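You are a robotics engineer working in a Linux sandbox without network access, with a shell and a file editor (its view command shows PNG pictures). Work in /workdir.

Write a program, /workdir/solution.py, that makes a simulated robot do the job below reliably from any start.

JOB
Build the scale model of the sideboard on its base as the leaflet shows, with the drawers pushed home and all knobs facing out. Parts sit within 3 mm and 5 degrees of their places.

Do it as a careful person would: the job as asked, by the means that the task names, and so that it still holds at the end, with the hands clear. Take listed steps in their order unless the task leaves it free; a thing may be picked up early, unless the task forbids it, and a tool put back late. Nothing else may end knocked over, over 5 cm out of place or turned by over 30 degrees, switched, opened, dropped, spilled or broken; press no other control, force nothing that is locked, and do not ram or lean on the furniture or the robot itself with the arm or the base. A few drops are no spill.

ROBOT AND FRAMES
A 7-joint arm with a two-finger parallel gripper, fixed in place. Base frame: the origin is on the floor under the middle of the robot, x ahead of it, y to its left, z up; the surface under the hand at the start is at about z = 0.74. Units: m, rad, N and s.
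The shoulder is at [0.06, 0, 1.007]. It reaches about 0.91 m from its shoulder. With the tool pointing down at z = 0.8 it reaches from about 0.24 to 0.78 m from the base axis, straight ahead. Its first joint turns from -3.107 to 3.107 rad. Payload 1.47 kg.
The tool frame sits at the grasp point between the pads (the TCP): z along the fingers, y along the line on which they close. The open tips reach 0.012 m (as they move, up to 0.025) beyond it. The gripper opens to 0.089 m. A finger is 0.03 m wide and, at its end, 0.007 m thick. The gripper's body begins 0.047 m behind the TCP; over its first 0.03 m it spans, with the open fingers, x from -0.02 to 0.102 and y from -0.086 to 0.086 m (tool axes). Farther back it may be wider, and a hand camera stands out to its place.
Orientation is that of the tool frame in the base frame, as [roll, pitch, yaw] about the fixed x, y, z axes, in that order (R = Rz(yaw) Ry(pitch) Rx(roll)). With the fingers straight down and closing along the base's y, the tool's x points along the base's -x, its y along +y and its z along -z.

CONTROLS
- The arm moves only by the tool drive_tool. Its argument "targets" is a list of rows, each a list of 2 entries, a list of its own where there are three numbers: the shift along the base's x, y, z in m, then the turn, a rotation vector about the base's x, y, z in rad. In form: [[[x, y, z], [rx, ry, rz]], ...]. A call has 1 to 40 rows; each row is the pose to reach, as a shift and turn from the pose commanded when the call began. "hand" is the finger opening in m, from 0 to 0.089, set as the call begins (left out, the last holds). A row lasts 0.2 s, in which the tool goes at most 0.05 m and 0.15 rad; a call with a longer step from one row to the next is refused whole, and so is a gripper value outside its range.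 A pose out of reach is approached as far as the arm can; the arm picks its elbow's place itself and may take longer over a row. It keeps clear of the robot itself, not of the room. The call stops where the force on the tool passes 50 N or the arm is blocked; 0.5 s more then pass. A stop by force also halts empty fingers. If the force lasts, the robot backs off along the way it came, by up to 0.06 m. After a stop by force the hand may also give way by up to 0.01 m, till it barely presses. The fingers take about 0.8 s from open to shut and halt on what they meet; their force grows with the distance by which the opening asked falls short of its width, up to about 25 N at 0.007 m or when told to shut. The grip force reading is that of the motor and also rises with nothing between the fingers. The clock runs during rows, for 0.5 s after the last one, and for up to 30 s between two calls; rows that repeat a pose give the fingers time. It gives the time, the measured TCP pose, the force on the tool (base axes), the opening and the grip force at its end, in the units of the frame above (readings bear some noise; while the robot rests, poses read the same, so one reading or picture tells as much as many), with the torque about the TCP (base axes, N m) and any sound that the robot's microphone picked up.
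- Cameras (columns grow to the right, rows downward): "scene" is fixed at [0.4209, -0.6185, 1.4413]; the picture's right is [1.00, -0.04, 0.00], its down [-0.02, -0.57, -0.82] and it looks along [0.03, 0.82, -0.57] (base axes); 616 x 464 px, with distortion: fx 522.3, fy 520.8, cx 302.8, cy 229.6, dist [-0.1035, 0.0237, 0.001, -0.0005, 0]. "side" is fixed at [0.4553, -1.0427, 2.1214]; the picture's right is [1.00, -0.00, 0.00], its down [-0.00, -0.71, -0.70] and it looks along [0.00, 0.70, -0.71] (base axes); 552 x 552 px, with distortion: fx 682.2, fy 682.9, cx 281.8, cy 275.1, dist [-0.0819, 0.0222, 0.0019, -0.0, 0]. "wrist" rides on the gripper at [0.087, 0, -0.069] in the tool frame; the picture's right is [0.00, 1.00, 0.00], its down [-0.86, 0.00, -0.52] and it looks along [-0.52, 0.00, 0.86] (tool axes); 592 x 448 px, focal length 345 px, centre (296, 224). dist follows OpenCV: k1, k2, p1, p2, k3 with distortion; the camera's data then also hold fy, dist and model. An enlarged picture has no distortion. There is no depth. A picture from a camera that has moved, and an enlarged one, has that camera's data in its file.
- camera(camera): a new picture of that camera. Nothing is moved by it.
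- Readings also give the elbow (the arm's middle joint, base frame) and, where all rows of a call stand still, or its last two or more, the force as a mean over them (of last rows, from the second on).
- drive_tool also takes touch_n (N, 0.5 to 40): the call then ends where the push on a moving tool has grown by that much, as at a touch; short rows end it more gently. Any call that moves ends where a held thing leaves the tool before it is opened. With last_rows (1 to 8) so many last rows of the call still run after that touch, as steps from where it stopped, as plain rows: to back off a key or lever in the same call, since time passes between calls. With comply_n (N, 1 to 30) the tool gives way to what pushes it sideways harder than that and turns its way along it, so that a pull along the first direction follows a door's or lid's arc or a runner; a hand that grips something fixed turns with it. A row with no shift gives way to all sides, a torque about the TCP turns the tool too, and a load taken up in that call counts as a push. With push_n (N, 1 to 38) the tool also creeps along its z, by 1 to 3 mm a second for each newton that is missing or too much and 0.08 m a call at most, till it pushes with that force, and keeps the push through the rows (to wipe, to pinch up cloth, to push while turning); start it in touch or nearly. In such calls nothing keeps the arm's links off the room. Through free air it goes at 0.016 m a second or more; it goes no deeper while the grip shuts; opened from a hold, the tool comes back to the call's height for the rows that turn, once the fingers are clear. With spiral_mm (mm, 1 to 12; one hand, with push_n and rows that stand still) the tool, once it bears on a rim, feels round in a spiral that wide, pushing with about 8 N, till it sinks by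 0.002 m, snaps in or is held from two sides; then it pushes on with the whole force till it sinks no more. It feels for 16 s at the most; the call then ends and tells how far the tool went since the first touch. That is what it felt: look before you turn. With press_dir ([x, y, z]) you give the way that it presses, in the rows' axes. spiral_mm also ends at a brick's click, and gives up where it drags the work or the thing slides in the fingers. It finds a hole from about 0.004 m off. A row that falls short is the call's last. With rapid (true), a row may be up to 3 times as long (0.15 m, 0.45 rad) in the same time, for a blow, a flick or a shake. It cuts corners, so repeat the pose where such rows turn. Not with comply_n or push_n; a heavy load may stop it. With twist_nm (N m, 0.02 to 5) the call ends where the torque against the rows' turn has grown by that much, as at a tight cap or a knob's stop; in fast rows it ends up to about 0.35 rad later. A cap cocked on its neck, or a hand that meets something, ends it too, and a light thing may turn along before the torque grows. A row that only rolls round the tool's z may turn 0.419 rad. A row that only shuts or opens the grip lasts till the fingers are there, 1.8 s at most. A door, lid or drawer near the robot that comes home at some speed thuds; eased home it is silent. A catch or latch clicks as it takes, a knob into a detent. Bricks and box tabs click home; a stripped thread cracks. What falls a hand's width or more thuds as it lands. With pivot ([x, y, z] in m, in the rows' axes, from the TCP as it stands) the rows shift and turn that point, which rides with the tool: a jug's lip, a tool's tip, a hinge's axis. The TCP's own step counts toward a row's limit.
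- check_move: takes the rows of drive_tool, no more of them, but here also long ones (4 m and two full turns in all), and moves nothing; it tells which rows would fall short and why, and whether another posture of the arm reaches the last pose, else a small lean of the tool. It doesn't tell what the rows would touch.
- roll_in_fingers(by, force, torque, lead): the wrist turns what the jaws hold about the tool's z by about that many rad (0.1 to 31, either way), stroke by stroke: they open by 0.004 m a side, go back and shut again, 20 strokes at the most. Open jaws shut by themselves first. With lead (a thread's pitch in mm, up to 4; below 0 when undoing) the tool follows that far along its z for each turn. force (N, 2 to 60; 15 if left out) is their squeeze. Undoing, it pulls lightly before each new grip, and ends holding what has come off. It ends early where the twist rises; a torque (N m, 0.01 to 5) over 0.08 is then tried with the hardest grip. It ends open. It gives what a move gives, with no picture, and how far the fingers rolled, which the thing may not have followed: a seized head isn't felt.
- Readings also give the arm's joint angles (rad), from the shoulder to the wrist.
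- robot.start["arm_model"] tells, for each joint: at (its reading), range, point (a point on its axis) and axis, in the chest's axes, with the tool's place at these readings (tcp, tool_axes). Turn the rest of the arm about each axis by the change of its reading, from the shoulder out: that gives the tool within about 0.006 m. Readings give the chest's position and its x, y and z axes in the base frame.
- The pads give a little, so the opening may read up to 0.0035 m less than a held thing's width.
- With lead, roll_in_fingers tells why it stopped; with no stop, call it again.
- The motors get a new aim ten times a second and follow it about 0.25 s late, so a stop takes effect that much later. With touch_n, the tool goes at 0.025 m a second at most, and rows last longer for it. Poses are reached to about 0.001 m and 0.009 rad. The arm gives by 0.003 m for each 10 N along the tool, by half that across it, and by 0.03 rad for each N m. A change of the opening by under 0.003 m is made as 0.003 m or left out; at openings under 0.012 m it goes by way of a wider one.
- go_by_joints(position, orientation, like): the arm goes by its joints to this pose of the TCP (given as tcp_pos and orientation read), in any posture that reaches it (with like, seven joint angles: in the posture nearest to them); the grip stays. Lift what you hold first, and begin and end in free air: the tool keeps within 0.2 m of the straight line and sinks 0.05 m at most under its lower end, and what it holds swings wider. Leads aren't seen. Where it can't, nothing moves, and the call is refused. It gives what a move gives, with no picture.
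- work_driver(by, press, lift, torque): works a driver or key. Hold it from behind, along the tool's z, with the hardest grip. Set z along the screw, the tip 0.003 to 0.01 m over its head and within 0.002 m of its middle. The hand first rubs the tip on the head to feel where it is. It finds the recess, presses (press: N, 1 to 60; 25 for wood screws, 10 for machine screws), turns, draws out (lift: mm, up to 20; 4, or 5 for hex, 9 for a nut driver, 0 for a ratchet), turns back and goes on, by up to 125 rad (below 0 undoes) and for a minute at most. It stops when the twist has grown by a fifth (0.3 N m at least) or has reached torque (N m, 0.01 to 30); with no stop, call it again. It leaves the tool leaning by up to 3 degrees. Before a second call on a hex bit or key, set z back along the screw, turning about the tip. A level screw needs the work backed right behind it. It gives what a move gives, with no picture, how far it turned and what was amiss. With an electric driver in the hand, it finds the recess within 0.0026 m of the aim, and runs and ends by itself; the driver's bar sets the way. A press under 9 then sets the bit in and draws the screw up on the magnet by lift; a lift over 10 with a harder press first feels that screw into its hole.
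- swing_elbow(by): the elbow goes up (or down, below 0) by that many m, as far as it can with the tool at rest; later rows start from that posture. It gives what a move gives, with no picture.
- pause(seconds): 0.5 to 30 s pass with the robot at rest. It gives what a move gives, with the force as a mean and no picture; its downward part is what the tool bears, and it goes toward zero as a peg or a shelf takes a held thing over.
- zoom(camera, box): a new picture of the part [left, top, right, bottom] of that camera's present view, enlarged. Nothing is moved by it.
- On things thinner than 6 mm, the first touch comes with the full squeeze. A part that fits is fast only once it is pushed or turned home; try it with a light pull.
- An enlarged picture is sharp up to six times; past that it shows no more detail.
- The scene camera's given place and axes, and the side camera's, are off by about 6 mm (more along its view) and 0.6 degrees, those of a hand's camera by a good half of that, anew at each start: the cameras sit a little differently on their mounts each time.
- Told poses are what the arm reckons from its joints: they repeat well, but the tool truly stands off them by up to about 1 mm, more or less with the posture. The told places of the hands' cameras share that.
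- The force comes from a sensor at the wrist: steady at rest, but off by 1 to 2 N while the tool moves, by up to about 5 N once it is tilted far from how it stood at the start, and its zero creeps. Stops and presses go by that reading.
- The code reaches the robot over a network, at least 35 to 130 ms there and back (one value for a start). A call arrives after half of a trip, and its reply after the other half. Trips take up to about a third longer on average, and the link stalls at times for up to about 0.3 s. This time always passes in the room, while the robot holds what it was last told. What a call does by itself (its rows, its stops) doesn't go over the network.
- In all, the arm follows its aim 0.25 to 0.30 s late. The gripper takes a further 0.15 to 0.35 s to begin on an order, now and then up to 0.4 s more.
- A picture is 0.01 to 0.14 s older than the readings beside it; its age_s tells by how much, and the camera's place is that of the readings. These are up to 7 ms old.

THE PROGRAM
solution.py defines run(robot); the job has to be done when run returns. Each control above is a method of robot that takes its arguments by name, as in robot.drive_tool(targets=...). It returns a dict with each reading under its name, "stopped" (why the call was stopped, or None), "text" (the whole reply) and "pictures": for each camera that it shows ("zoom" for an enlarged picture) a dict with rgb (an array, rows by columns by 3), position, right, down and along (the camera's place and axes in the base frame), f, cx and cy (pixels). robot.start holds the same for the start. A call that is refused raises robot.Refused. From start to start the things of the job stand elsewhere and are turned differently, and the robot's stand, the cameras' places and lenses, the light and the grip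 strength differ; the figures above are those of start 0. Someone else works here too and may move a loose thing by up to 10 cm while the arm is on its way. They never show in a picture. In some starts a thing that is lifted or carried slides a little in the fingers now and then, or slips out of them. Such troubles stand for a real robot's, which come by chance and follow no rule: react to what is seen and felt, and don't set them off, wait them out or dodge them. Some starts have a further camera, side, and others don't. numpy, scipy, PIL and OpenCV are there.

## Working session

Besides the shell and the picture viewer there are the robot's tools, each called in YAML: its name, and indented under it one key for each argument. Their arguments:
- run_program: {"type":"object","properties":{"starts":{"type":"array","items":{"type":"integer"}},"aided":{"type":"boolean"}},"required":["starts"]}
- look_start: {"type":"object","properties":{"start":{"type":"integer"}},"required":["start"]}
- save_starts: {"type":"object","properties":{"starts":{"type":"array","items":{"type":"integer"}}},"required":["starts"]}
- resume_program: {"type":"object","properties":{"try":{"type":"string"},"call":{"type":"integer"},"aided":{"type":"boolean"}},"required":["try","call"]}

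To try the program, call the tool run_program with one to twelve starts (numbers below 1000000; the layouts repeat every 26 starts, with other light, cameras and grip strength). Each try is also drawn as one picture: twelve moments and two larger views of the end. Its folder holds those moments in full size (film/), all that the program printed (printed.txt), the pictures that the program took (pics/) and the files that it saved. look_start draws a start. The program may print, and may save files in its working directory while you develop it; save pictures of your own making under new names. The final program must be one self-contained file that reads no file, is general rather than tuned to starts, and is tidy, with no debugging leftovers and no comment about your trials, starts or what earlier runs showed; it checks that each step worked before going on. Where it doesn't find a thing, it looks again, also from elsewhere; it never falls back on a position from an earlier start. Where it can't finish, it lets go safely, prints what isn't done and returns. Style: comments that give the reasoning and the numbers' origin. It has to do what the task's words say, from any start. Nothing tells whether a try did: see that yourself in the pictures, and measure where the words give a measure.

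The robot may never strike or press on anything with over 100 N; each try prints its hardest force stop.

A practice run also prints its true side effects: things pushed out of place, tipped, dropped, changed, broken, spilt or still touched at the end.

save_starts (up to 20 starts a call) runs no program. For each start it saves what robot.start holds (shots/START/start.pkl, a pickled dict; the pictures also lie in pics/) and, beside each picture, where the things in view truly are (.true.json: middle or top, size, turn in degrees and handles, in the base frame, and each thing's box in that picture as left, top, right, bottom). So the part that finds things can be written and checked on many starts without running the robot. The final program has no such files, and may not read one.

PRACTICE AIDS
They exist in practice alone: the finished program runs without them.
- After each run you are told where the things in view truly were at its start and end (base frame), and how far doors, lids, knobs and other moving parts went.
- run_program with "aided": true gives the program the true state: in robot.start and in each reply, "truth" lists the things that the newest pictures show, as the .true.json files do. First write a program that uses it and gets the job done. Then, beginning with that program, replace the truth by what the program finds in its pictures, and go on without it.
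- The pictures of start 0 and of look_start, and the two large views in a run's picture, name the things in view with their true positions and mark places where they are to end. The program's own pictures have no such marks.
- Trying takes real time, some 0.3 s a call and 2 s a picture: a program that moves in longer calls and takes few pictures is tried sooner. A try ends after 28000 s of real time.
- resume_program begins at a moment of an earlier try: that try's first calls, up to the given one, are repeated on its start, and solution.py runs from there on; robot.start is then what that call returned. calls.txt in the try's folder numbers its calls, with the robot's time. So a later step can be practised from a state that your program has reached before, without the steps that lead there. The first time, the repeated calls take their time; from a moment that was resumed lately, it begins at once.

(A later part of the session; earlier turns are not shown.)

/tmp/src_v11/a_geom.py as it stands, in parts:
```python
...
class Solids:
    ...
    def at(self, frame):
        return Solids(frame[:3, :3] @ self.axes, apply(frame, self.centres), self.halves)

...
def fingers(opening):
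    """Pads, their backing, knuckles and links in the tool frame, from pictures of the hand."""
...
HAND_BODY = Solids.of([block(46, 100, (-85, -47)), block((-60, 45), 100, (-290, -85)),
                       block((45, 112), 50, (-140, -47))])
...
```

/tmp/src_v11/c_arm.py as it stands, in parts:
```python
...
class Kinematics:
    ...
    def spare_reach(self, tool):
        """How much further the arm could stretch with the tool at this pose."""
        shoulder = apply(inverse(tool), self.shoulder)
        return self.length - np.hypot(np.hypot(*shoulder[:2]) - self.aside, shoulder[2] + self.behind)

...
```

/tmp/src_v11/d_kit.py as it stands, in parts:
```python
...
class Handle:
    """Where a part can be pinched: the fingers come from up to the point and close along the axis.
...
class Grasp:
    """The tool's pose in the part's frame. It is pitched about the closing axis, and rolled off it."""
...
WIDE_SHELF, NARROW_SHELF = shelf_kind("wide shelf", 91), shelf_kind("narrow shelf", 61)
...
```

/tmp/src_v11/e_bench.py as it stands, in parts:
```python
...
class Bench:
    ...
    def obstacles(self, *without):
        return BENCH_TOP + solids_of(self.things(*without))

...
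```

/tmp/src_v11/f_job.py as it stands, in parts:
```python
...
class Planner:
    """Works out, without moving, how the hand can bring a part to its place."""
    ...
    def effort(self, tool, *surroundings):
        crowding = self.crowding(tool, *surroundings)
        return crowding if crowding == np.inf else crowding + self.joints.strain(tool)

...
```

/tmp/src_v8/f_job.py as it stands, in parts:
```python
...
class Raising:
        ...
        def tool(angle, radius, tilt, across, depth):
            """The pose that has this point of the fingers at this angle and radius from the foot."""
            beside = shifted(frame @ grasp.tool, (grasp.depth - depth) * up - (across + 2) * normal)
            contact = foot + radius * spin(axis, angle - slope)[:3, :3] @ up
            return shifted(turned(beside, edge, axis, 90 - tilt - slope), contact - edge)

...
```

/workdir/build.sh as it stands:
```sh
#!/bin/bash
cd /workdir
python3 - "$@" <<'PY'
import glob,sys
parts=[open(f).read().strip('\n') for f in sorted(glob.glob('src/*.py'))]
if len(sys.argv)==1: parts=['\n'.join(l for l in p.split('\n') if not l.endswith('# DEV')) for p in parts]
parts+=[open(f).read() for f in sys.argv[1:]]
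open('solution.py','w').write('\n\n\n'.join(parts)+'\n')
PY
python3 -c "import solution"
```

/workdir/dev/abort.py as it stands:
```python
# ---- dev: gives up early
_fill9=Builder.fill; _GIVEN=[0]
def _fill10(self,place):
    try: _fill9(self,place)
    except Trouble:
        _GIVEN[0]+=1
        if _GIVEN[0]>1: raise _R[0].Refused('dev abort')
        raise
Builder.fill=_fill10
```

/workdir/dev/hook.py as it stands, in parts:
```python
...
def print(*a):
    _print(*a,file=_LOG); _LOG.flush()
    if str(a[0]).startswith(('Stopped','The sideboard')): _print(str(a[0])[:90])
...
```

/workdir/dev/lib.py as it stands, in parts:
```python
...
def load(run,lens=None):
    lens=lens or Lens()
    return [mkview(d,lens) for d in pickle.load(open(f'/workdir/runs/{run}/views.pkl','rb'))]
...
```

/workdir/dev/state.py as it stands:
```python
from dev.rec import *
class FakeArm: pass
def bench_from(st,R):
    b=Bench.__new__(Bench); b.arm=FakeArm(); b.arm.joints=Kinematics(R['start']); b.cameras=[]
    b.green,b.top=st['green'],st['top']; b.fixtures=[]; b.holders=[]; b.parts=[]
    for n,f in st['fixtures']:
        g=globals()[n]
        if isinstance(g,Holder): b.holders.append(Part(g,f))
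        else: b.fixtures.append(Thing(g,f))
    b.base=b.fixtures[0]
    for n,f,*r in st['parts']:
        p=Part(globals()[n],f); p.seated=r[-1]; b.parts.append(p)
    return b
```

View /workdir/v/b.png

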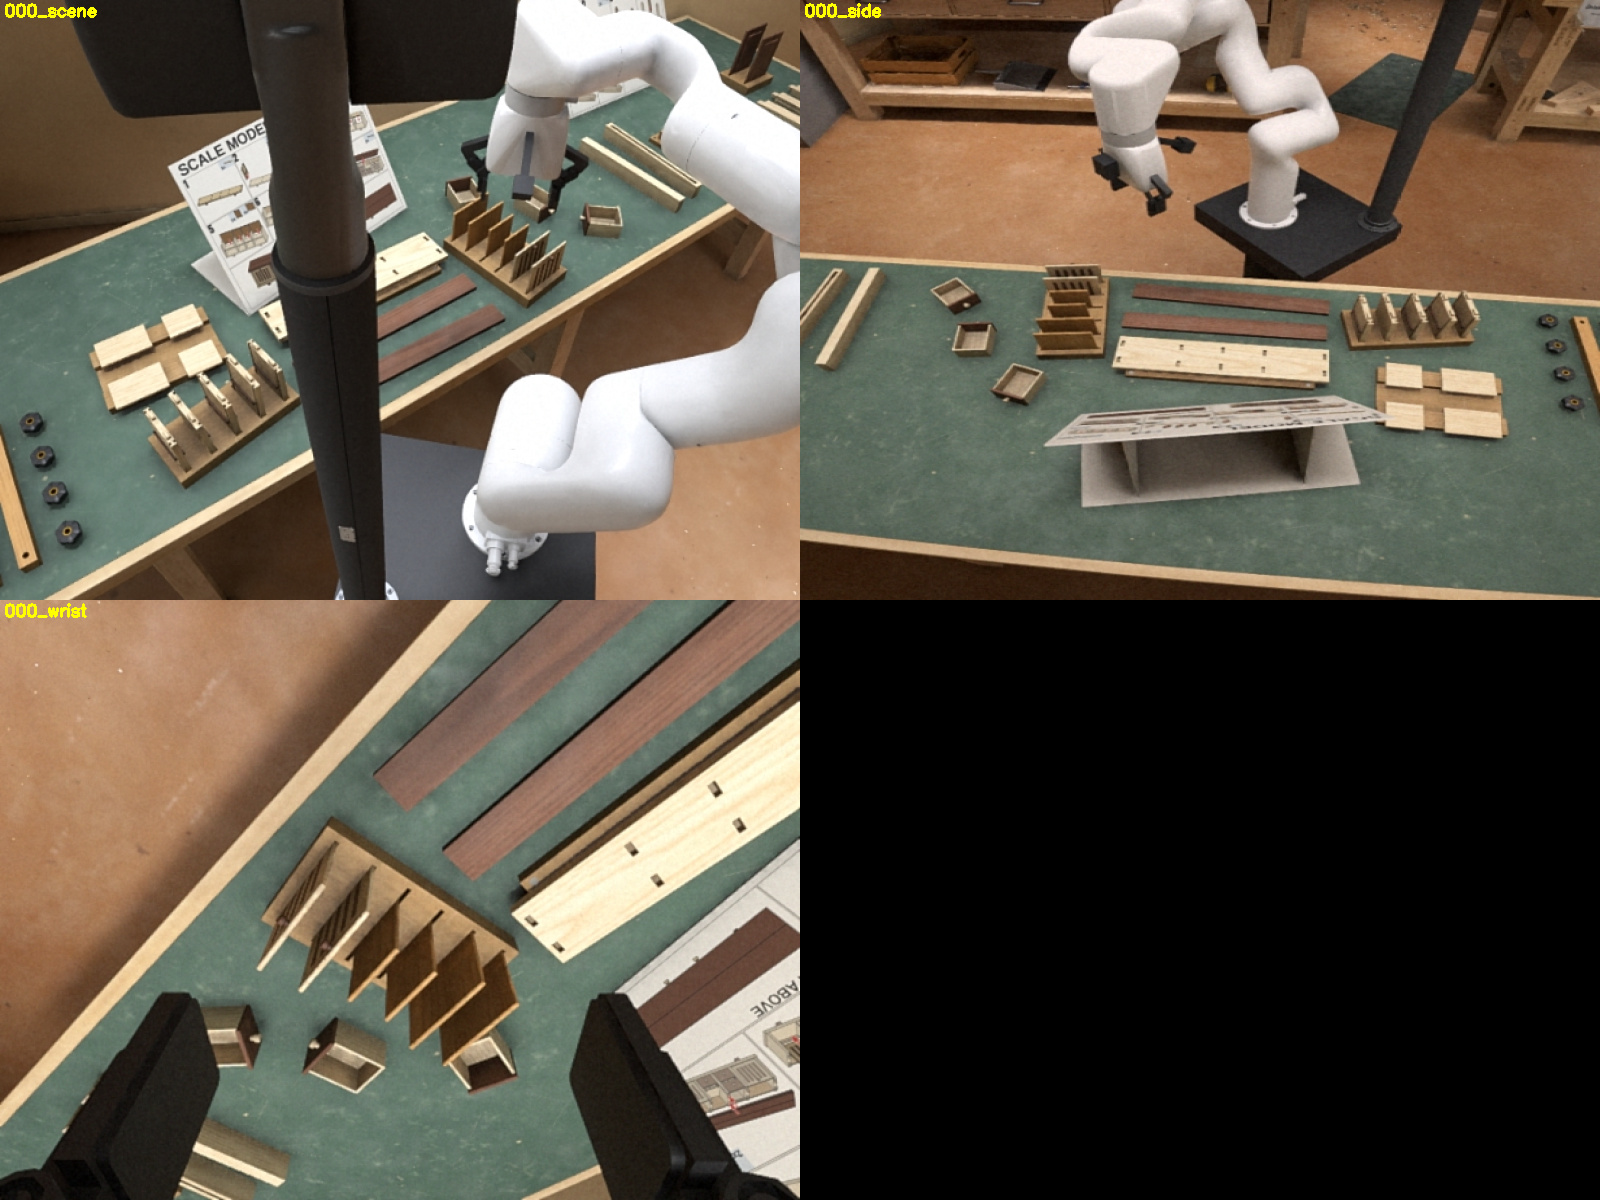

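View /workdir/runs/053_start16/film.png

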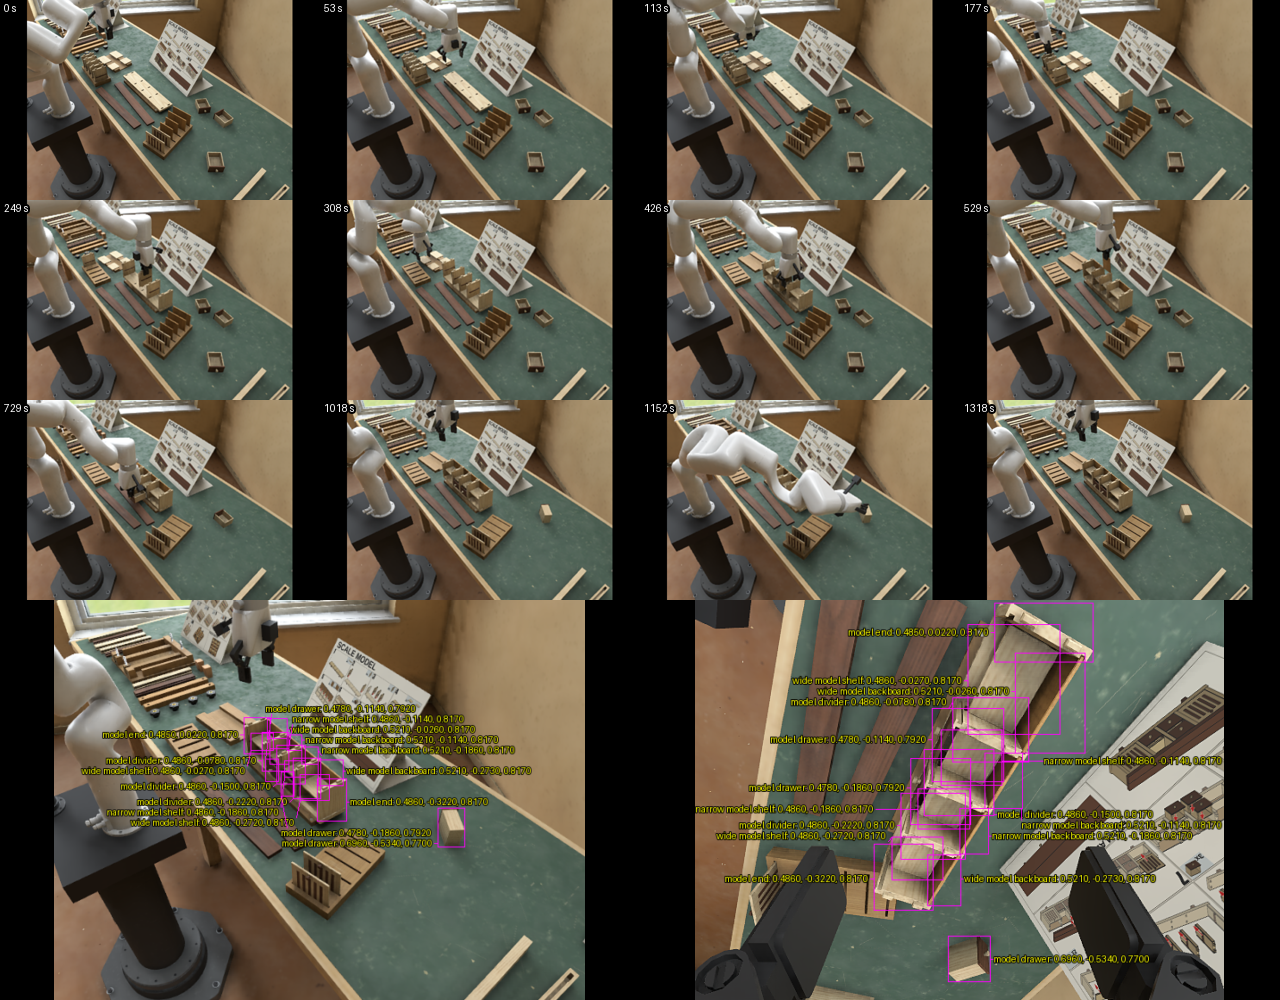

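View /workdir/runs/053_start17/film.png

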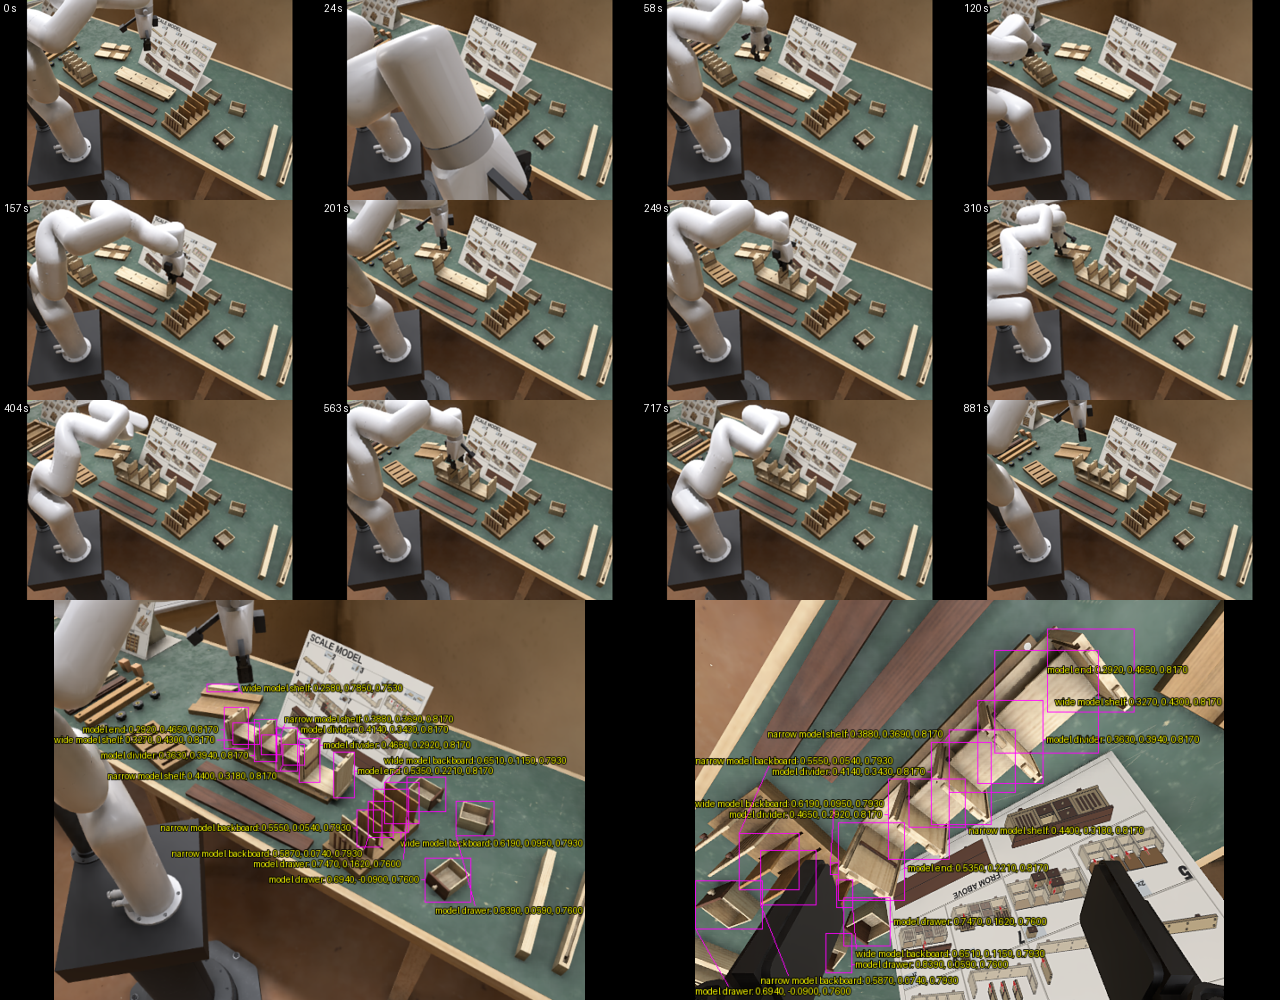

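```bash
cd /workdir; ./build.sh dev/hook.py dev/abort.py
```

```text
(no output)
```

run_program:
  starts: [16,17,22]

```text
start 16: the program ran to its end; ended at 944 s after 646 calls; force stops 0; side effects: none; picture: runs/054_start16/film.png
truly, at the start (base frame, m): model end middle [0.334, 0.222, 0.8], turned -92.0 degrees; model divider middle [0.335, 0.268, 0.8], turned -92.0 degrees; model divider middle [0.332, 0.176, 0.8], turned -92.0 degrees; model divider middle [0.329, 0.084, 0.8], turned -92.0 degrees; model end middle [0.331, 0.129, 0.8], turned 88.0 degrees; wide model shelf middle [0.441, 0.277, 0.761], turned -84.0 degrees; wide model backboard middle [0.448, -0.451, 0.793], turned -76.0 degrees; narrow model shelf middle [0.453, 0.169, 0.761], turned -84.0 degrees; narrow model backboard middle [0.374, -0.47, 0.793], turned -76.0 degrees; narrow model shelf middle [0.548, 0.179, 0.761], turned -84.0 degrees; narrow model backboard middle [0.411, -0.461, 0.793], turned -76.0 degrees; wide model shelf middle [0.537, 0.288, 0.761], turned -84.0 degrees; wide model backboard middle [0.485, -0.442, 0.793], turned -76.0 degrees; model drawer middle [0.452, -0.693, 0.76], turned -38.0 degrees; model drawer middle [0.668, -0.543, 0.76], turned 175.0 degrees; model drawer middle [0.646, -0.429, 0.76], turned -27.0 degrees
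truly, at the end (base frame, m): model end middle [0.485, 0.022, 0.817], turned -90.0 degrees; model divider middle [0.485, -0.078, 0.817], turned -90.0 degrees; model divider middle [0.486, -0.15, 0.817], turned -90.0 degrees; model divider middle [0.486, -0.222, 0.817], turned -90.0 degrees; model end middle [0.486, -0.322, 0.817], turned 90.0 degrees; wide model shelf middle [0.486, -0.027, 0.817], turned -90.0 degrees; wide model backboard middle [0.521, -0.027, 0.817], turned -90.0 degrees; narrow model shelf middle [0.486, -0.114, 0.817], turned -90.0 degrees; narrow model backboard middle [0.521, -0.114, 0.817], turned -90.0 degrees; narrow model shelf middle [0.486, -0.186, 0.817], turned -90.0 degrees; narrow model backboard middle [0.521, -0.186, 0.817], turned -90.0 degrees; wide model shelf middle [0.486, -0.273, 0.817], turned -90.0 degrees; wide model backboard middle [0.521, -0.273, 0.817], turned -90.0 degrees; model drawer middle [0.477, -0.186, 0.792], turned -90.0 degrees; model drawer middle [0.477, -0.114, 0.84], turned -90.0 degrees; model drawer middle [0.477, -0.114, 0.792], turned -90.0 degrees
The sideboard is built.
end t=944 cpu=111

start 17: the program ran to its end; ended at 751 s after 398 calls; force stops 0; side effects: none; picture: runs/054_start17/film.png
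truly, at the start (base frame, m): model end middle [0.028, 0.549, 0.8], turned -56.0 degrees; model divider middle [0.003, 0.587, 0.8], turned -56.0 degrees; model divider middle [0.054, 0.511, 0.8], turned -56.0 degrees; model divider middle [0.106, 0.434, 0.8], turned -56.0 degrees; model end middle [0.08, 0.472, 0.8], turned 124.0 degrees; wide model shelf middle [0.201, 0.667, 0.761], turned -26.0 degrees; wide model backboard middle [0.619, 0.095, 0.793], turned -58.0 degrees; narrow model shelf middle [0.298, 0.618, 0.761], turned -26.0 degrees; narrow model backboard middle [0.555, 0.054, 0.793], turned -58.0 degrees; narrow model shelf middle [0.341, 0.704, 0.761], turned -26.0 degrees; narrow model backboard middle [0.587, 0.074, 0.793], turned -58.0 degrees; wide model shelf middle [0.243, 0.753, 0.761], turned -26.0 degrees; wide model backboard middle [0.651, 0.115, 0.793], turned -58.0 degrees; model drawer middle [0.694, -0.09, 0.76], turned -66.0 degrees; model drawer middle [0.747, 0.162, 0.76], turned 36.0 degrees; model drawer middle [0.839, 0.059, 0.76], turned 55.0 degrees
truly, at the end (base frame, m): model end middle [0.292, 0.465, 0.817], turned -45.0 degrees; model divider middle [0.363, 0.394, 0.817], turned -45.0 degrees; model divider middle [0.413, 0.343, 0.817], turned -45.0 degrees; model divider middle [0.464, 0.292, 0.817], turned -45.0 degrees; model end middle [0.535, 0.221, 0.817], turned 135.0 degrees; wide model shelf middle [0.326, 0.43, 0.817], turned -45.0 degrees; wide model backboard middle [0.619, 0.095, 0.793], turned -58.0 degrees; narrow model shelf middle [0.388, 0.368, 0.817], turned -45.0 degrees; narrow model backboard middle [0.555, 0.054, 0.793], turned -58.0 degrees; narrow model shelf middle [0.439, 0.317, 0.817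], turned -45.0 degrees; narrow model backboard middle [0.587, 0.074, 0.793], turned -58.0 degrees; wide model shelf middle [0.258, 0.781, 0.754], turned -26.0 degrees; wide model backboard middle [0.651, 0.115, 0.793], turned -58.0 degrees; model drawer middle [0.694, -0.09, 0.76], turned -66.0 degrees; model drawer middle [0.747, 0.162, 0.76], turned 36.0 degrees; model drawer middle [0.839, 0.059, 0.76], turned 55.0 degrees
Stopped: dev abort. Not in place: wide shelf, wide backboard, wide backboard, narrow backb
end t=751 cpu=216

start 22: the program ran to its end; ended at 982 s after 620 calls; force stops 0; side effects: none; picture: runs/054_start22/film.png
truly, at the start (base frame, m): model end middle [0.045, 0.591, 0.8], turned -35.0 degrees; model divider middle [0.008, 0.616, 0.8], turned -35.0 degrees; model divider middle [0.084, 0.564, 0.8], turned -35.0 degrees; model divider middle [0.159, 0.512, 0.8], turned -35.0 degrees; model end middle [0.122, 0.538, 0.8], turned 145.0 degrees; wide model shelf middle [0.18, 0.693, 0.761], turned -45.0 degrees; wide model backboard middle [0.615, 0.145, 0.793], turned -28.0 degrees; narrow model shelf middle [0.256, 0.615, 0.761], turned -45.0 degrees; narrow model backboard middle [0.579, 0.078, 0.793], turned -28.0 degrees; narrow model shelf middle [0.325, 0.683, 0.761], turned -45.0 degrees; narrow model backboard middle [0.597, 0.111, 0.793], turned -28.0 degrees; wide model shelf middle [0.248, 0.76, 0.761], turned -45.0 degrees; wide model backboard middle [0.633, 0.178, 0.793], turned -28.0 degrees; model drawer middle [0.685, -0.138, 0.76], turned 52.0 degrees; model drawer middle [0.718, -0.021, 0.76], turned -48.0 degrees; model drawer middle [0.851, 0.127, 0.76], turned -126.0 degrees
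truly, at the end (base frame, m): model end middle [0.328, 0.5, 0.817], turned -45.0 degrees; model divider middle [0.5, 0.328, 0.817], turned -45.0 degrees; model divider middle [0.449, 0.379, 0.817], turned -45.0 degrees; model divider middle [0.399, 0.43, 0.817], turned -45.0 degrees; model end middle [0.571, 0.257, 0.817], turned 135.0 degrees; wide model shelf middle [0.362, 0.466, 0.817], turned -45.0 degrees; wide model backboard middle [0.387, 0.49, 0.817], turned -45.0 degrees; narrow model shelf middle [0.424, 0.404, 0.817], turned -45.0 degrees; narrow model backboard middle [0.449, 0.429, 0.817], turned -45.0 degrees; narrow model shelf middle [0.475, 0.354, 0.817], turned -45.0 degrees; narrow model backboard middle [0.5, 0.378, 0.817], turned -45.0 degrees; wide model shelf middle [0.536, 0.292, 0.817], turned -45.0 degrees; wide model backboard middle [0.561, 0.316, 0.817], turned -45.0 degrees; model drawer middle [0.418, 0.399, 0.792], turned -45.0 degrees; model drawer middle [0.469, 0.347, 0.792], turned -45.0 degrees; model drawer middle [0.418, 0.398, 0.84], turned -45.0 degrees
The sideboard is built.
end t=982 cpu=102
```

```bash
cd /workdir; grep -n "wide shelf" runs/054_start17/log.txt | head; awk '/===== wide shelf/{c++} c>=2' runs/054_start17/log.txt | head -40 | cut -c1-220; cat dev/calls.py; cat dev/rec.py | head -40
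```

```text
176:fill call 178 t=290 cpu=58: ===== wide shelf lens (-0.5 0.5 3.3 | 0.4 -0.3 0.0)
178:pick call 181 t=299 cpu=59: wide shelf at (200.1 665.8 761.1 | -0.1 0.2 -26.3) tilt 0 cost 0.00 w 56 d 10 tool [  78.  680.  776. -104.    0.    0.]
198:fill call 202 t=324 cpu=60: ===== wide shelf lens (-0.5 0.5 3.3 | 0.4 -0.3 0.0)
200:pick call 205 t=333 cpu=60: wide shelf at (242.3 751.6 761.1 | 0.1 0.1 -26.4) tilt 0 cost 4.40 w 56 d 11 tool [ 77. 769. 777.  76.   5. -14.]
201:Trying again: the fingers did not close on the wide shelf.
202:find_again call 212 t=343 cpu=60: wide shelf at (242.3 751.6 761.1 | 0.1 0.1 -26.4) spot [242. 752. 761.]
209:  review wide shelf 0.84 114
220:Trying again: no wide shelf can be taken so that it goes in its place.
221:find_again call 236 t=408 cpu=91: wide shelf at (257.1 780.8 754.0 | 7.3 31.8 151.2) spot [257. 781. 754.]
228:  review wide shelf 0.81 122
fill call 202 t=324 cpu=60: ===== wide shelf lens (-0.5 0.5 3.3 | 0.4 -0.3 0.0)
    #147 come_over locate WIDE_SHELF pics [98] score 0.98 shown 46 d=(0.0 -0.8 0.0 | 0.1 0.2 0.1)
pick call 205 t=333 cpu=60: wide shelf at (242.3 751.6 761.1 | 0.1 0.1 -26.4) tilt 0 cost 4.40 w 56 d 11 tool [ 77. 769. 777.  76.   5. -14.]
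Trying again: the fingers did not close on the wide shelf.
find_again call 212 t=343 cpu=60: wide shelf at (242.3 751.6 761.1 | 0.1 0.1 -26.4) spot [242. 752. 761.]
unfold call 224 t=361 cpu=60: q=[ 0.4  0.8  0.9  1.5  0.1  0.6 -1.1]
    #148 follow_holder refine guide pics [106, 107, 108] score 0.90 shown 1454 d=(0.5 -2.7 0.1 | -0.0 0.0 0.6)
    #149 recognise refine WIDE_SHELF pics [106, 107, 108] score 0.26 shown 523 d=(0.2 0.3 0.1 | 0.0 -0.3 -0.7)
  recognised [(0.26, 524, [241.0, 749.0, 761.0]), (0.92, 588, [257.0, 781.0, 754.0]), (0.92, 588, [257.0, 781.0, 754.0]), (0.92, 588, [257.0, 781.0, 754.0])]
  search_near pics [99, 100, 101, 102, 103, 104, 105, 106, 107, 108] True (257.1 780.8 754.0 | 7.3 31.8 151.2) cpu=87
    #150 review refine WIDE_SHELF pics [109, 110, 111] score 0.84 shown 114 d=(-0.3 0.1 -0.3 | 0.2 0.3 -0.1)
  review wide shelf 0.84 114
    #151 review refine DIVIDER pics [109, 110, 111] score 0.89 shown 505 d=(-0.1 0.1 -0.5 | -0.1 -0.0 0.2)
  review divider 0.89 505
    #152 review refine END pics [109, 110, 111] score 0.92 shown 272 d=(0.2 -0.3 -0.8 | 0.0 -0.0 0.2)
  review end 0.92 273
    #153 review refine DIVIDER pics [109, 110, 111] score 0.91 shown 567 d=(-0.2 0.1 -0.3 | 0.0 0.0 -0.1)
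  review divider 0.91 567
    #154 review refine END pics [109, 110, 111] score 0.89 shown 431 d=(-0.3 0.1 -0.1 | 0.0 -0.2 0.0)
  review end 0.89 432
    #155 review refine DIVIDER pics [109, 110, 111] score 0.91 shown 515 d=(-0.2 0.3 -0.3 | -0.0 0.0 -0.0)
  review divider 0.91 516
Trying again: no wide shelf can be taken so that it goes in its place.
find_again call 236 t=408 cpu=91: wide shelf at (257.1 780.8 754.0 | 7.3 31.8 151.2) spot [257. 781. 754.]
unfold call 246 t=423 cpu=91: q=[ 0.9  0.8  0.7  1.2 -0.7  0.8  0.4]
    #156 follow_holder refine guide pics [119, 120, 121] score 0.87 shown 1312 d=(0.0 -0.2 0.1 | -0.0 -0.0 0.0)
    #157 recognise refine WIDE_SHELF pics [119, 120, 121] score 0.87 shown 509 d=(-0.0 0.0 0.2 | -0.0 0.0 -0.1)
  recognised [(0.87, 510, [257.0, 781.0, 754.0]), (0.87, 510, [257.0, 781.0, 754.0]), (0.87, 510, [257.0, 781.0, 754.0]), (0.87, 510, [257.0, 781.0, 754.0])]
  search_near pics [112, 113, 114, 115, 116, 117, 118, 119, 120, 121] True (257.0 780.7 754.1 | 7.3 31.8 151.2) cpu=118
    #158 review refine WIDE_SHELF pics [122, 123, 124] score 0.81 shown 122 d=(-0.0 0.1 -0.3 | 0.1 0.6 0.0)
  review wide shelf 0.81 122
    #159 review refine DIVIDER pics [122, 123, 124] score 0.90 shown 517 d=(-0.1 0.1 -0.4 | -0.0 0.0 0.2)
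  review divider 0.90 517
    #160 review refine END pics [122, 123, 124] score 0.90 shown 290 d=(0.2 -0.3 -0.7 | 0.0 -0.1 0.2)
  review end 0.90 290
    #161 review refine DIVIDER pics [122, 123, 124] score 0.92 shown 567 d=(-0.2 0.1 -0.3 | 0.1 0.1 -0.2)
  review divider 0.92 567
    #162 review refine END pics [122, 123, 124] score 0.84 shown 422 d=(-0.2 0.2 -0.1 | 0.1 -0.1 0.0)
  review end 0.84 423
    #163 review refine DIVIDER pics [122, 123, 124] score 0.93 shown 515 d=(-0.1 0.3 -0.3 | -0.0 0.1 -0.1)
import pickle,sys,numpy as np
R=pickle.load(open(f'/workdir/runs/{sys.argv[1]}/rec.pkl','rb'))
a,b=int(sys.argv[2]),int(sys.argv[3])
for n,name,k,rep in R['calls']:
    if a<=n<=b and name not in ('zoom','camera'):
        t=k.get('targets')
        print(n,name,{x:y for x,y in k.items() if x!='targets'},len(t) if t else '',np.round(1000*np.array(t[-1][0]),1) if t else '','->',np.round(1000*np.array(rep['tcp_pos']),1),'F',np.round(rep['contact_force'],1),'w %.1f g %.1f'%(1000*rep['gripper_width'],rep['grip_force']),(rep.get('stopped') or '')[:50])
from dev.lib import *
def loadrec(run):
    R=pickle.load(open(f'/workdir/runs/{run}/rec.pkl','rb'))
    lenses=[Lens() for l in R['lenses']]
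    for l,o in zip(lenses,R['lenses']): l.offset=o
    class L:
        def __getitem__(s,i):
            d=R['views'][i]; t=d['told']
            v=View(dict(rgb=cv2.imdecode(d['png'],1),f=d['f'],cx=d['c'][0],cy=d['c'][1],right=t[:3,0],down=t[:3,1],along=t[:3,2],position=t[:3,3]/1000),lenses[d['lens']],unplain(d['robot'])); v.number=i
            return v
        def __len__(s): return len(R['views'])
        def of(s,r):
            vs=[s[i] for i in r['views']]
            for v,t in zip(vs,r['tolds']): v.told=t
            return vs
    return L(),R['rec'],R
def unplain(x):
    if isinstance(x,tuple) and x and isinstance(x[0],str):
        if x[0]=='Solids': return Solids(*x[1:])
        s=Shape.__new__(Shape); s.solids=unplain(x[1]); s.points,s.tangents,s.normals,s.chamfers,s.weights=[a.astype(float) for a in x[2:]]
        return s
    return x
def shape_of(r):
    if r['shape']=='guide': return unplain(r['guide'])
    g=globals()[r['shape']]
    return g if isinstance(g,Shape) else g.shape
def blockers_of(r): return [unplain(x) for x in r['args'] if isinstance(x,tuple) and isinstance(x[0],str)][0]
if __name__=='__main__':
    run=sys.argv[1]; V,rec,R=loadrec(run)
    ims=[]
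    for a in sys.argv[2:]:
        if a[0]=='r':
            r=rec[int(a[1:])]
            ims+=[draw(v,[Thing(shape_of(r),r['frame'])],1,blockers_of(r)) for v in V.of(r)[-3:]]
        else: ims.append(V[int(a)].image.astype(np.uint8))
    ims=[cv2.resize(i,(592,448)) for i in ims]
    mont(ims,'v/a.png',min(3,len(ims)) if len(ims)!=4 else 2,1.0 if len(ims)<=6 else 0.8)
```

```bash
cd /workdir; dev/py dev/calls.py 054_start17 203 213; ./build.sh; dev/py -m dev.rec 054_start17 98 99 102 103; grep -h "^pick.*shelf" runs/0[3-5]*/log.txt | awk '{for(i=1;i<=NF;i++) if($i=="cost") c=$(i+1); if(c>=2.9) print}' | cut -c1-200 | sort -t'(' -k2 | awk '{$2="";$3="";$4="";$5=""; print}' | head -40
```

```text
203 drive_tool {'hand': 0.068} 26 [-63.2 257.6  40. ] -> [263.1 688.5 918.2] F [ 0.9  0.2 -0.3] w 67.5 g 0.1 
204 drive_tool {'hand': 0.068} 11 [-28.5  53.1 -97.1] -> [234.9 741.8 821.1] F [ 0.9  0.4 -0.1] w 67.5 g 0.0 
206 drive_tool {} 2 [  2.7   4.7 -29.3] -> [238.  747.2 792.6] F [0.9 0.4 0.4] w 67.5 g 0.0 
207 drive_tool {'touch_n': 5.0} 12 [  1.5   2.8 -15.2] -> [239.4 749.1 776.8] F [0.9 0.2 0. ] w 67.5 g 0.1 
208 drive_tool {'hand': 0.044} 1 [0. 0. 0.] -> [239.5 749.  776.4] F [1.1 0.7 0. ] w 43.5 g 0.3 
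209 drive_tool {'hand': np.float64(0.063)} 1 [0. 0. 0.] -> [239.4 749.  776.5] F [ 0.9  0.2 -0.1] w 62.7 g 0.1 
210 drive_tool {} 3 [-1.6 -3.  16.2] -> [237.8 746.8 792.8] F [0.9 0.4 0. ] w 62.7 g 0.1 
212 drive_tool {} 4 [-3.9 -7.3 39.1] -> [234.1 739.4 832.7] F [ 0.9  0.2 -0.2] w 62.7 g 0.1 
213 drive_tool {'hand': 0.089} 30 [-103.5  -54.7  103.2] -> [130.1 684.5 935.6] F [ 0.1  1.9 -1.1] w 88.8 g 0.0 
pick     wide shelf at (126.2 795.4 747.6 | -1.7 -5.7 -41.4) tilt 6 cost 3.25 w 56 d 5 tool [ 85. 797. 772. 54. 31. -24.]
pick     wide shelf at (180.7 777.3 760.8 | 0.5 -0.2 -41.2) tilt 1 cost 4.90 w 56 d 11 tool [ 82. 785. 778. 55. 8. -20.]
pick     wide shelf at (181.5 777.8 760.0 | -0.9 -0.7 -41.5) tilt 1 cost 4.90 w 56 d 11 tool [ 81. 786. 778. 55. 8. -19.]
pick     wide shelf at (182.5 777.0 761.1 | 0.1 0.2 -41.3) tilt 0 cost 4.90 w 56 d 11 tool [ 81. 785. 779. 55. 8. -20.]
pick     wide shelf at (183.0 777.0 760.9 | 0.2 -0.5 -41.3) tilt 0 cost 4.90 w 56 d 11 tool [ 81. 785. 778. 55. 8. -20.]
pick     wide shelf at (214.9 780.0 760.8 | 0.1 0.0 -38.6) tilt 0 cost 4.90 w 56 d 11 tool [ 79. 793. 778. 60. 10. -19.]
pick     wide shelf at (215.1 780.4 761.3 | 0.4 -0.0 -42.9) tilt 0 cost 4.90 w 56 d 11 tool [ 79. 794. 779. 56. 9. -20.]
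pick     wide shelf at (215.1 781.9 761.4 | -0.2 0.1 -38.5) tilt 0 cost 5.50 w 56 d 11 tool [ 79. 794. 780. 59. 21. -25.]
pick     wide shelf at (215.3 781.1 760.9 | 0.4 -0.2 -38.5) tilt 0 cost 4.90 w 56 d 11 tool [ 79. 794. 778. 61. 10. -19.]
pick     wide shelf at (215.8 781.9 760.6 | -0.8 0.5 -38.7) tilt 1 cost 5.50 w 56 d 11 tool [ 79. 794. 779. 59. 21. -24.]
pick     wide shelf at (216.4 779.8 760.8 | -0.3 0.1 -39.1) tilt 0 cost 4.90 w 56 d 11 tool [ 79. 793. 778. 60. 10. -19.]
pick     wide shelf at (216.4 781.9 760.8 | 0.5 0.1 -38.6) tilt 0 cost 5.50 w 56 d 11 tool [ 79. 794. 779. 59. 20. -25.]
pick     wide shelf at (242.3 751.6 761.1 | 0.1 0.1 -26.4) tilt 0 cost 4.40 w 56 d 11 tool [ 77. 769. 777. 76. 5. -14.]
pick     wide shelf at (248.5 760.1 760.5 | 0.2 -0.1 -45.2) tilt 0 cost 4.90 w 56 d 11 tool [ 76. 781. 778. 57. 9. -20.]
pick     narrow shelf at (339.6 701.7 761.1 | 0.1 0.2 -25.8) tilt 0 cost 4.00 w 56 d 11 tool [ 68. 751. 775. -94. -1. -12.]
pick     wide shelf at (627.7 87.4 746.8 | -0.1 0.2 10.3) tilt 0 cost 2.90 w 56 d 5 tool [ 9. 601. 769. 1. -0. 8.]
```

View /workdir/v/a.png

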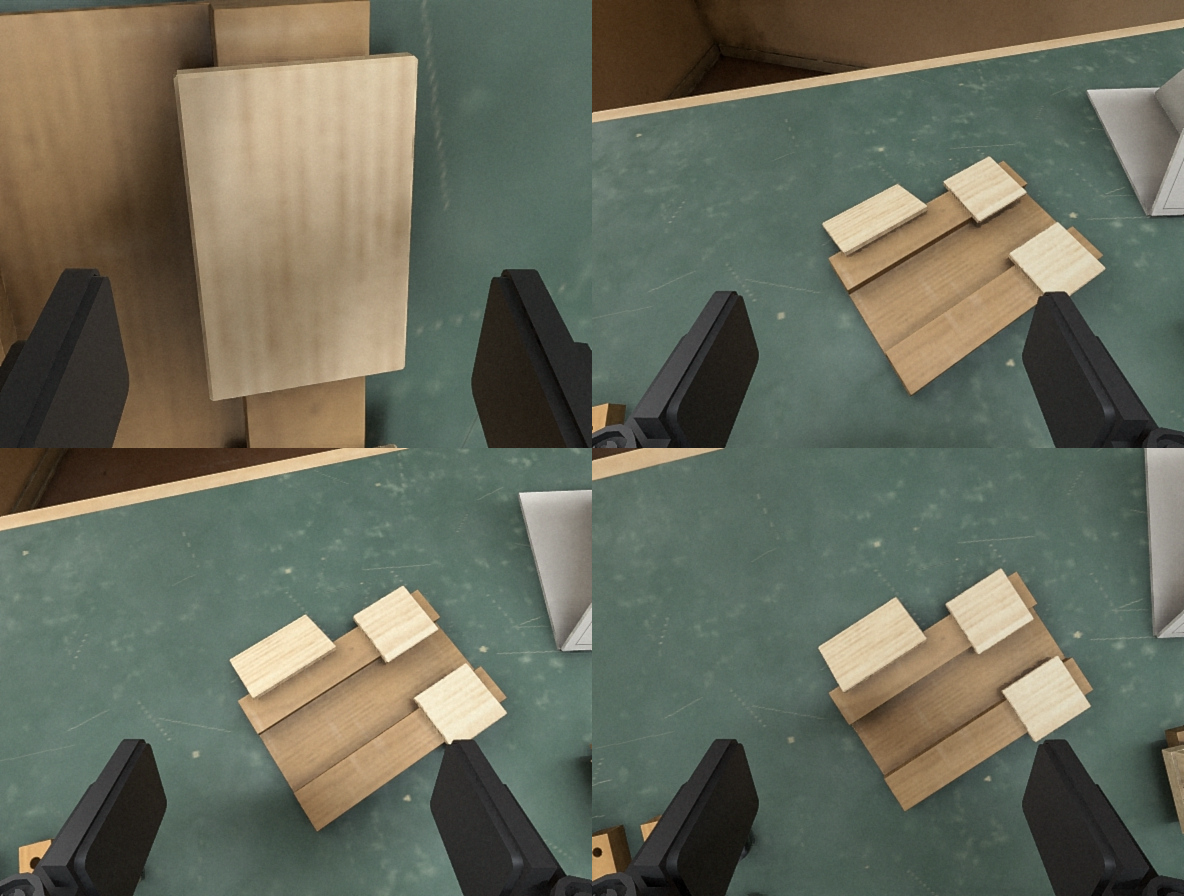

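```bash
cd /workdir; cat dev/t_plan2.py | head -60; grep -n "def bench_from" -A25 dev/*.py | head -50
```

```text
from dev.state import *
from dev.dropview import drops
import multiprocessing as mp
def chain(b,part):
    pl=Planner(b.arm.joints,b); out=[]
    place=next(q for q in (p.at(b.base.frame) for st in STEPS for p in st if p.kind is part.kind) if not any(o.seated and distance(o.frame,q.frame)<3 for o in b.parts))
    for it in range(8):
        t=time.process_time(); s=pl.next_step([part],place); dt=time.process_time()-t
        if s is None: out.append(f'NONE {dt:.0f}s'); break
        if isinstance(s,Drag): out.append(f'drag {distance(s.end,part.frame):.0f}/{angle_between(s.end,part.frame):.0f} {dt:.0f}s'); part.frame=s.end; part.frame=toppled(part); continue
        lean=lambda f:np.degrees(np.arccos(min(1,-(f@s.grasp.tool)[2,2])))
        txt='SCOOP%.0f '%angle_between(s.raising.frame,part.frame) if s.raising else ''
        txt+=f'w{s.grasp.width:.0f} d{s.grasp.depth:.0f} c{s.grasp.cost:.1f} {lean(s.raising.frame if s.raising else part.frame):.0f}>{lean(s.goal):.0f} {dt:.0f}s'
        if s.place is place: out.append('place '+txt); break
        out.append(('stage ' if abs(s.goal[2,2])>0.9 else 'ledge ' if s.place.holder and s.place.slack>9 else 'turned ' if s.place.holder else 'lying ')+txt); part.frame=s.goal
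    return ' | '.join(out)
def setup(job):
    (run,k),res=job
    R=pickle.load(open(f'runs/{run}/rec.pkl','rb')); D=drops(run); d=D[k]; b=bench_from(d['state'],R); part=b.parts[d['part']]
    if res is not None:
        first=bench_from(D[0]['state'],R)
        for p,q in zip(b.parts,first.parts): p.frame=q.frame
        part.frame=res[2]
        for place in [p for st in STEPS for p in st]:
            if place.kind is part.kind: break
            p=next(p for p in b.parts if p.kind is place.kind and not p.seated); p.frame,p.seated=place.at(b.base.frame).frame,True
    return b,part
def one(job):
    (run,k),res=job; b,part=setup(job)
    return f"{run[-2:]}.{k} {part.kind.name} tilt {np.degrees(np.arccos(abs(part.frame[2,2]))):.0f}: "+chain(b,part)
def jobs(): return pickle.load(open('dev/found.pkl','rb'))+[(('017_start10',3),None)]
if __name__=='__main__':
    with mp.Pool(2) as p:
        for o in p.imap(one,jobs(),1):
            if 'c0.0' not in o or '|' in o: print(o)
dev/state.py:3:def bench_from(st,R):
dev/state.py-4-    b=Bench.__new__(Bench); b.arm=FakeArm(); b.arm.joints=Kinematics(R['start']); b.cameras=[]
dev/state.py-5-    b.green,b.top=st['green'],st['top']; b.fixtures=[]; b.holders=[]; b.parts=[]
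dev/state.py-6-    for n,f in st['fixtures']:
dev/state.py-7-        g=globals()[n]
dev/state.py-8-        if isinstance(g,Holder): b.holders.append(Part(g,f))
dev/state.py-9-        else: b.fixtures.append(Thing(g,f))
dev/state.py-10-    b.base=b.fixtures[0]
dev/state.py-11-    for n,f,*r in st['parts']:
dev/state.py-12-        p=Part(globals()[n],f); p.seated=r[-1]; b.parts.append(p)
dev/state.py-13-    return b
```

```bash
cd /workdir; cat > dev/t_shelf.py <<'EOF'
from dev.state import *
R=pickle.load(open('runs/054_start17/rec.pkl','rb'))
b=bench_from(R['states'][6],R); pl=Planner(b.arm.joints,b)
part=[p for p in b.parts if p.kind is WIDE_SHELF and not p.seated][0]
print(part.frame[:3,3]); obs=b.obstacles(part); J=b.arm.joints
for roll in (0,4,8,12,16):
  for depth in (10,8.5,7,4.7):
    best=[]
    for x in (0,27.5):
      h=Handle((x,0,3),Z,Y,56,(depth,),0,(roll,-roll))
      for turn in part.kind.alike:
        for flip in (-1,1):
          for pitch in h.pitches:
            for r in set(h.rolls):
              g=Grasp(h,turn,depth,flip,pitch,r); tool=part.frame@g.tool
              if tool[2,2]>-0.4: continue
              sp=J.spare_reach(tool)
              if sp<-8: continue
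              gap=(fingers(56)+fingers(68)+HAND_BODY).at(tool).gap(obs)
              e=pl.effort(tool,(56,68),obs)
              best.append((round(e+abs(pitch)/20+1.5*(x>0),2),x,pitch,round(sp,1),round(gap,1)))
    best.sort(key=lambda o:(o[0],abs(o[2]),-o[3]))
    print(roll,depth,[tuple(map(float,o)) for o in best[:3]])
EOF
dev/py -m dev.t_shelf
```

```text
[242.62236185 752.26712566 761.11089579]
0 10 []
0 8.5 []
0 7 []
0 4.7 []
4 10 []
4 8.5 []
4 7 []
4 4.7 []
8 10 [(2.63, 0.0, 30.0, 3.2, 1.9), (2.63, 0.0, 30.0, 3.2, 1.9), (3.7, 27.5, -18.0, 2.4, 1.5)]
8 8.5 [(2.28, 0.0, 30.0, 3.3, 3.3), (2.28, 0.0, 30.0, 3.3, 3.3), (3.25, 27.5, -18.0, 2.4, 3.0)]
8 7 [(2.27, 0.0, 30.0, 3.4, 4.8), (2.27, 0.0, 30.0, 3.4, 4.8), (3.25, 27.5, -18.0, 2.3, 4.5)]
8 4.7 [(2.26, 0.0, 30.0, 3.6, 7.1), (2.26, 0.0, 30.0, 3.6, 7.1), (3.25, 27.5, -18.0, 2.3, 6.8)]
12 10 [(inf, 27.5, 0.0, 8.2, -3.1), (inf, 27.5, 0.0, 8.2, -3.1), (inf, 0.0, 0.0, 2.2, -3.2)]
12 8.5 [(inf, 27.5, 0.0, 8.5, -1.6), (inf, 27.5, 0.0, 8.5, -1.6), (inf, 0.0, 0.0, 2.4, -1.7)]
12 7 [(2.15, 0.0, 30.0, 19.9, 0.8), (2.15, 0.0, 30.0, 19.9, 0.8), (3.64, 27.5, 30.0, 21.8, 0.9)]
12 4.7 [(0.99, 0.0, -8.0, 9.5, 2.2), (0.99, 0.0, 8.0, 9.5, 2.2), (0.99, 0.0, 8.0, 9.5, 2.2)]
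16 10 [(inf, 27.5, 0.0, 24.2, -7.4), (inf, 27.5, 0.0, 24.2, -7.4), (inf, 0.0, 0.0, 18.1, -7.4)]
16 8.5 [(inf, 27.5, 0.0, 24.5, -5.9), (inf, 27.5, 0.0, 24.5, -5.9), (inf, 0.0, 0.0, 18.4, -5.9)]
16 7 [(inf, 27.5, 0.0, 24.7, -4.4), (inf, 27.5, 0.0, 24.7, -4.4), (inf, 0.0, 0.0, 18.6, -4.4)]
16 4.7 [(4.45, 27.5, 45.0, 34.2, 0.7), (inf, 27.5, 0.0, 25.2, -2.1), (inf, 27.5, 0.0, 25.2, -2.1)]
```

```bash
cd /workdir; cat dev/mkresume.py dev/resume.py dev/cfg.py; cat dev/state.py | head -3; cat dev/lib.py | head -50
```

```text
# usage: mkresume RUN drop-index|sINDEX  -> dev/cfg.py with the state; prints the call to resume from
import sys,pickle,base64,zlib,numpy as np
run,k=sys.argv[1:3]
R=pickle.load(open(f'runs/{run}/rec.pkl','rb'))
if k[0]=='s':
    st=R['states'][int(k[1:])]; lost=None
    call=[int(l.split()[2]) for l in open(f'runs/{run}/log.txt') if l.startswith('fill call')][int(k[1:])]
else:
    d=pickle.load(open(f'runs/{run}/drops.pkl','rb'))[int(k)]; st=d['state']; lost=d['part']
    call=R['views'][d['views'][-1]]['call']
    if d.get('found') is not None: st['parts'][lost]=(st['parts'][lost][0],d['found'],False)
st['green']=st['green'].astype(np.float32)
blob=dict(state=st,lost=lost,lenses=R['lenses'],start={k:R['start'][k] for k in ('arm_model','chest axes','chest position')},first=R['states'][0]['parts'])
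open('dev/state_blob.py','w').write('_BLOB=%r\n'%base64.b64encode(zlib.compress(pickle.dumps(blob))))
print('resume',run,'call',call)
# ---- dev: goes on from a recorded state
import base64 as _b64, zlib as _zlib
def _run(robot):
    B=_pickle.loads(_zlib.decompress(_b64.b64decode(_BLOB))); st=B['state']; pics={}
    for n in ('wrist','scene','side')[:len(B['lenses'])]:
        rep=robot.camera(camera=n); pics[n]=rep['pictures'][n]
    robot.start={**robot.pause(seconds=0.5),**B['start'],'pictures':pics}
    arm=Arm(robot); bench=Bench(arm)
    for lens,o in zip(_LENSES,B['lenses']): lens.offset=o
    bench.green,bench.top=st['green'].astype(float),st['top']
    for n,f in st['fixtures']:
        g=globals()[n]
        if isinstance(g,Holder): bench.holders.append(Part(g,f))
        else: bench.fixtures.append(Thing(g,f))
    bench.base=bench.fixtures[0]
    for n,f,s in st['parts']:
        p=Part(globals()[n],f); p.seated=s; bench.parts.append(p)
    grid=apply(bench.base.frame,np.array(list(itertools.product(range(-700,700,10),range(-400,300,10),[TABLE-BASE_TOP]))))
    cov=solids_of([Thing(globals()[n].shape,f) for n,f,s in B['first'] if n in ('PLANK','DRAWER')]).grown(30.).contain(grid)&[bench.inside(p)>0 for p in grid]
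    bench.green=grid[cov|(cKDTree(bench.green).query(grid[:,:2])[0]<3),:2]
    if B["lost"] is not None:
        p=bench.parts.pop(B['lost']); p.strayed=True; bench.parts.insert(0,p)
    B_=Builder(arm,bench); first=min(k for k in range(len(STEPS)) if B_.unfilled(STEPS[k:k+1]))
    STEPS[:]=STEPS[first:first+globals().get('_NSTEPS',9)]
    try: B_.build(); print('The sideboard is built.')
    except (Trouble,robot.Refused) as t: print(f'Stopped: {t}')
    arm.rise(TABLE+300)
_NSTEPS=1
from dev.rec import *
class FakeArm: pass
def bench_from(st,R):
import sys,pickle,json,time,glob,os
sys.path.insert(0,'/workdir')
import numpy as np, cv2
from mont import mont
SRC=['a_geom','b_vision','c_arm']+[os.path.basename(f)[:-3] for f in sorted(glob.glob('/workdir/src/[d-z]_*.py'))]
exec(compile('\n\n'.join(open(f'/workdir/src/{n}.py').read() for n in SRC),'/tmp/all.py','exec'))
open('/tmp/all.py','w').write('\n\n'.join(open(f'/workdir/src/{n}.py').read() for n in SRC))
def mkview(d,lens,opening=89.):
    t=d['told']
    return View(dict(rgb=d['rgb'],f=d['f'],cx=d['c'][0],cy=d['c'][1],right=t[:3,0],down=t[:3,1],along=t[:3,2],position=t[:3,3]/1000),lens,d.get('opening',opening))
def load(run,lens=None):
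    lens=lens or Lens()
    return [mkview(d,lens) for d in pickle.load(open(f'/workdir/runs/{run}/views.pkl','rb'))]
def truth(s):
    f=glob.glob(f'/workdir/shots/{s}/pics/*side.true.json')
    out={}
    for g in glob.glob(f'/workdir/shots/{s}/pics/*.true.json'):
        t=json.load(open(g))
        if len(t)>len(out): out=t
    return out
def draw(view,things,scale=2,blockers=None,cols=((255,0,0),(0,255,255),(255,255,0),(255,0,255))):
    img=cv2.resize(np.clip(view.image,0,255).astype(np.uint8),None,fx=scale,fy=scale,interpolation=cv2.INTER_CUBIC)
    for k,t in enumerate(things):
        pts,n,w=view.edges(t.shape,t.frame,blockers or Solids())
        px=(view.pixels(apply(inverse(view.camera)@t.frame,pts))+0.5)*scale-0.5
        for p in px: cv2.circle(img,(int(round(p[0]*16)),int(round(p[1]*16))),12,cols[k%len(cols)],-1,cv2.LINE_AA,4)
    return img
def ps(F):
    e=Rotation.from_matrix(F[:3,:3]).as_euler('xyz',degrees=True)
    return '(%.1f %.1f %.1f | %.1f %.1f %.1f)'%(*F[:3,3],*e)
```

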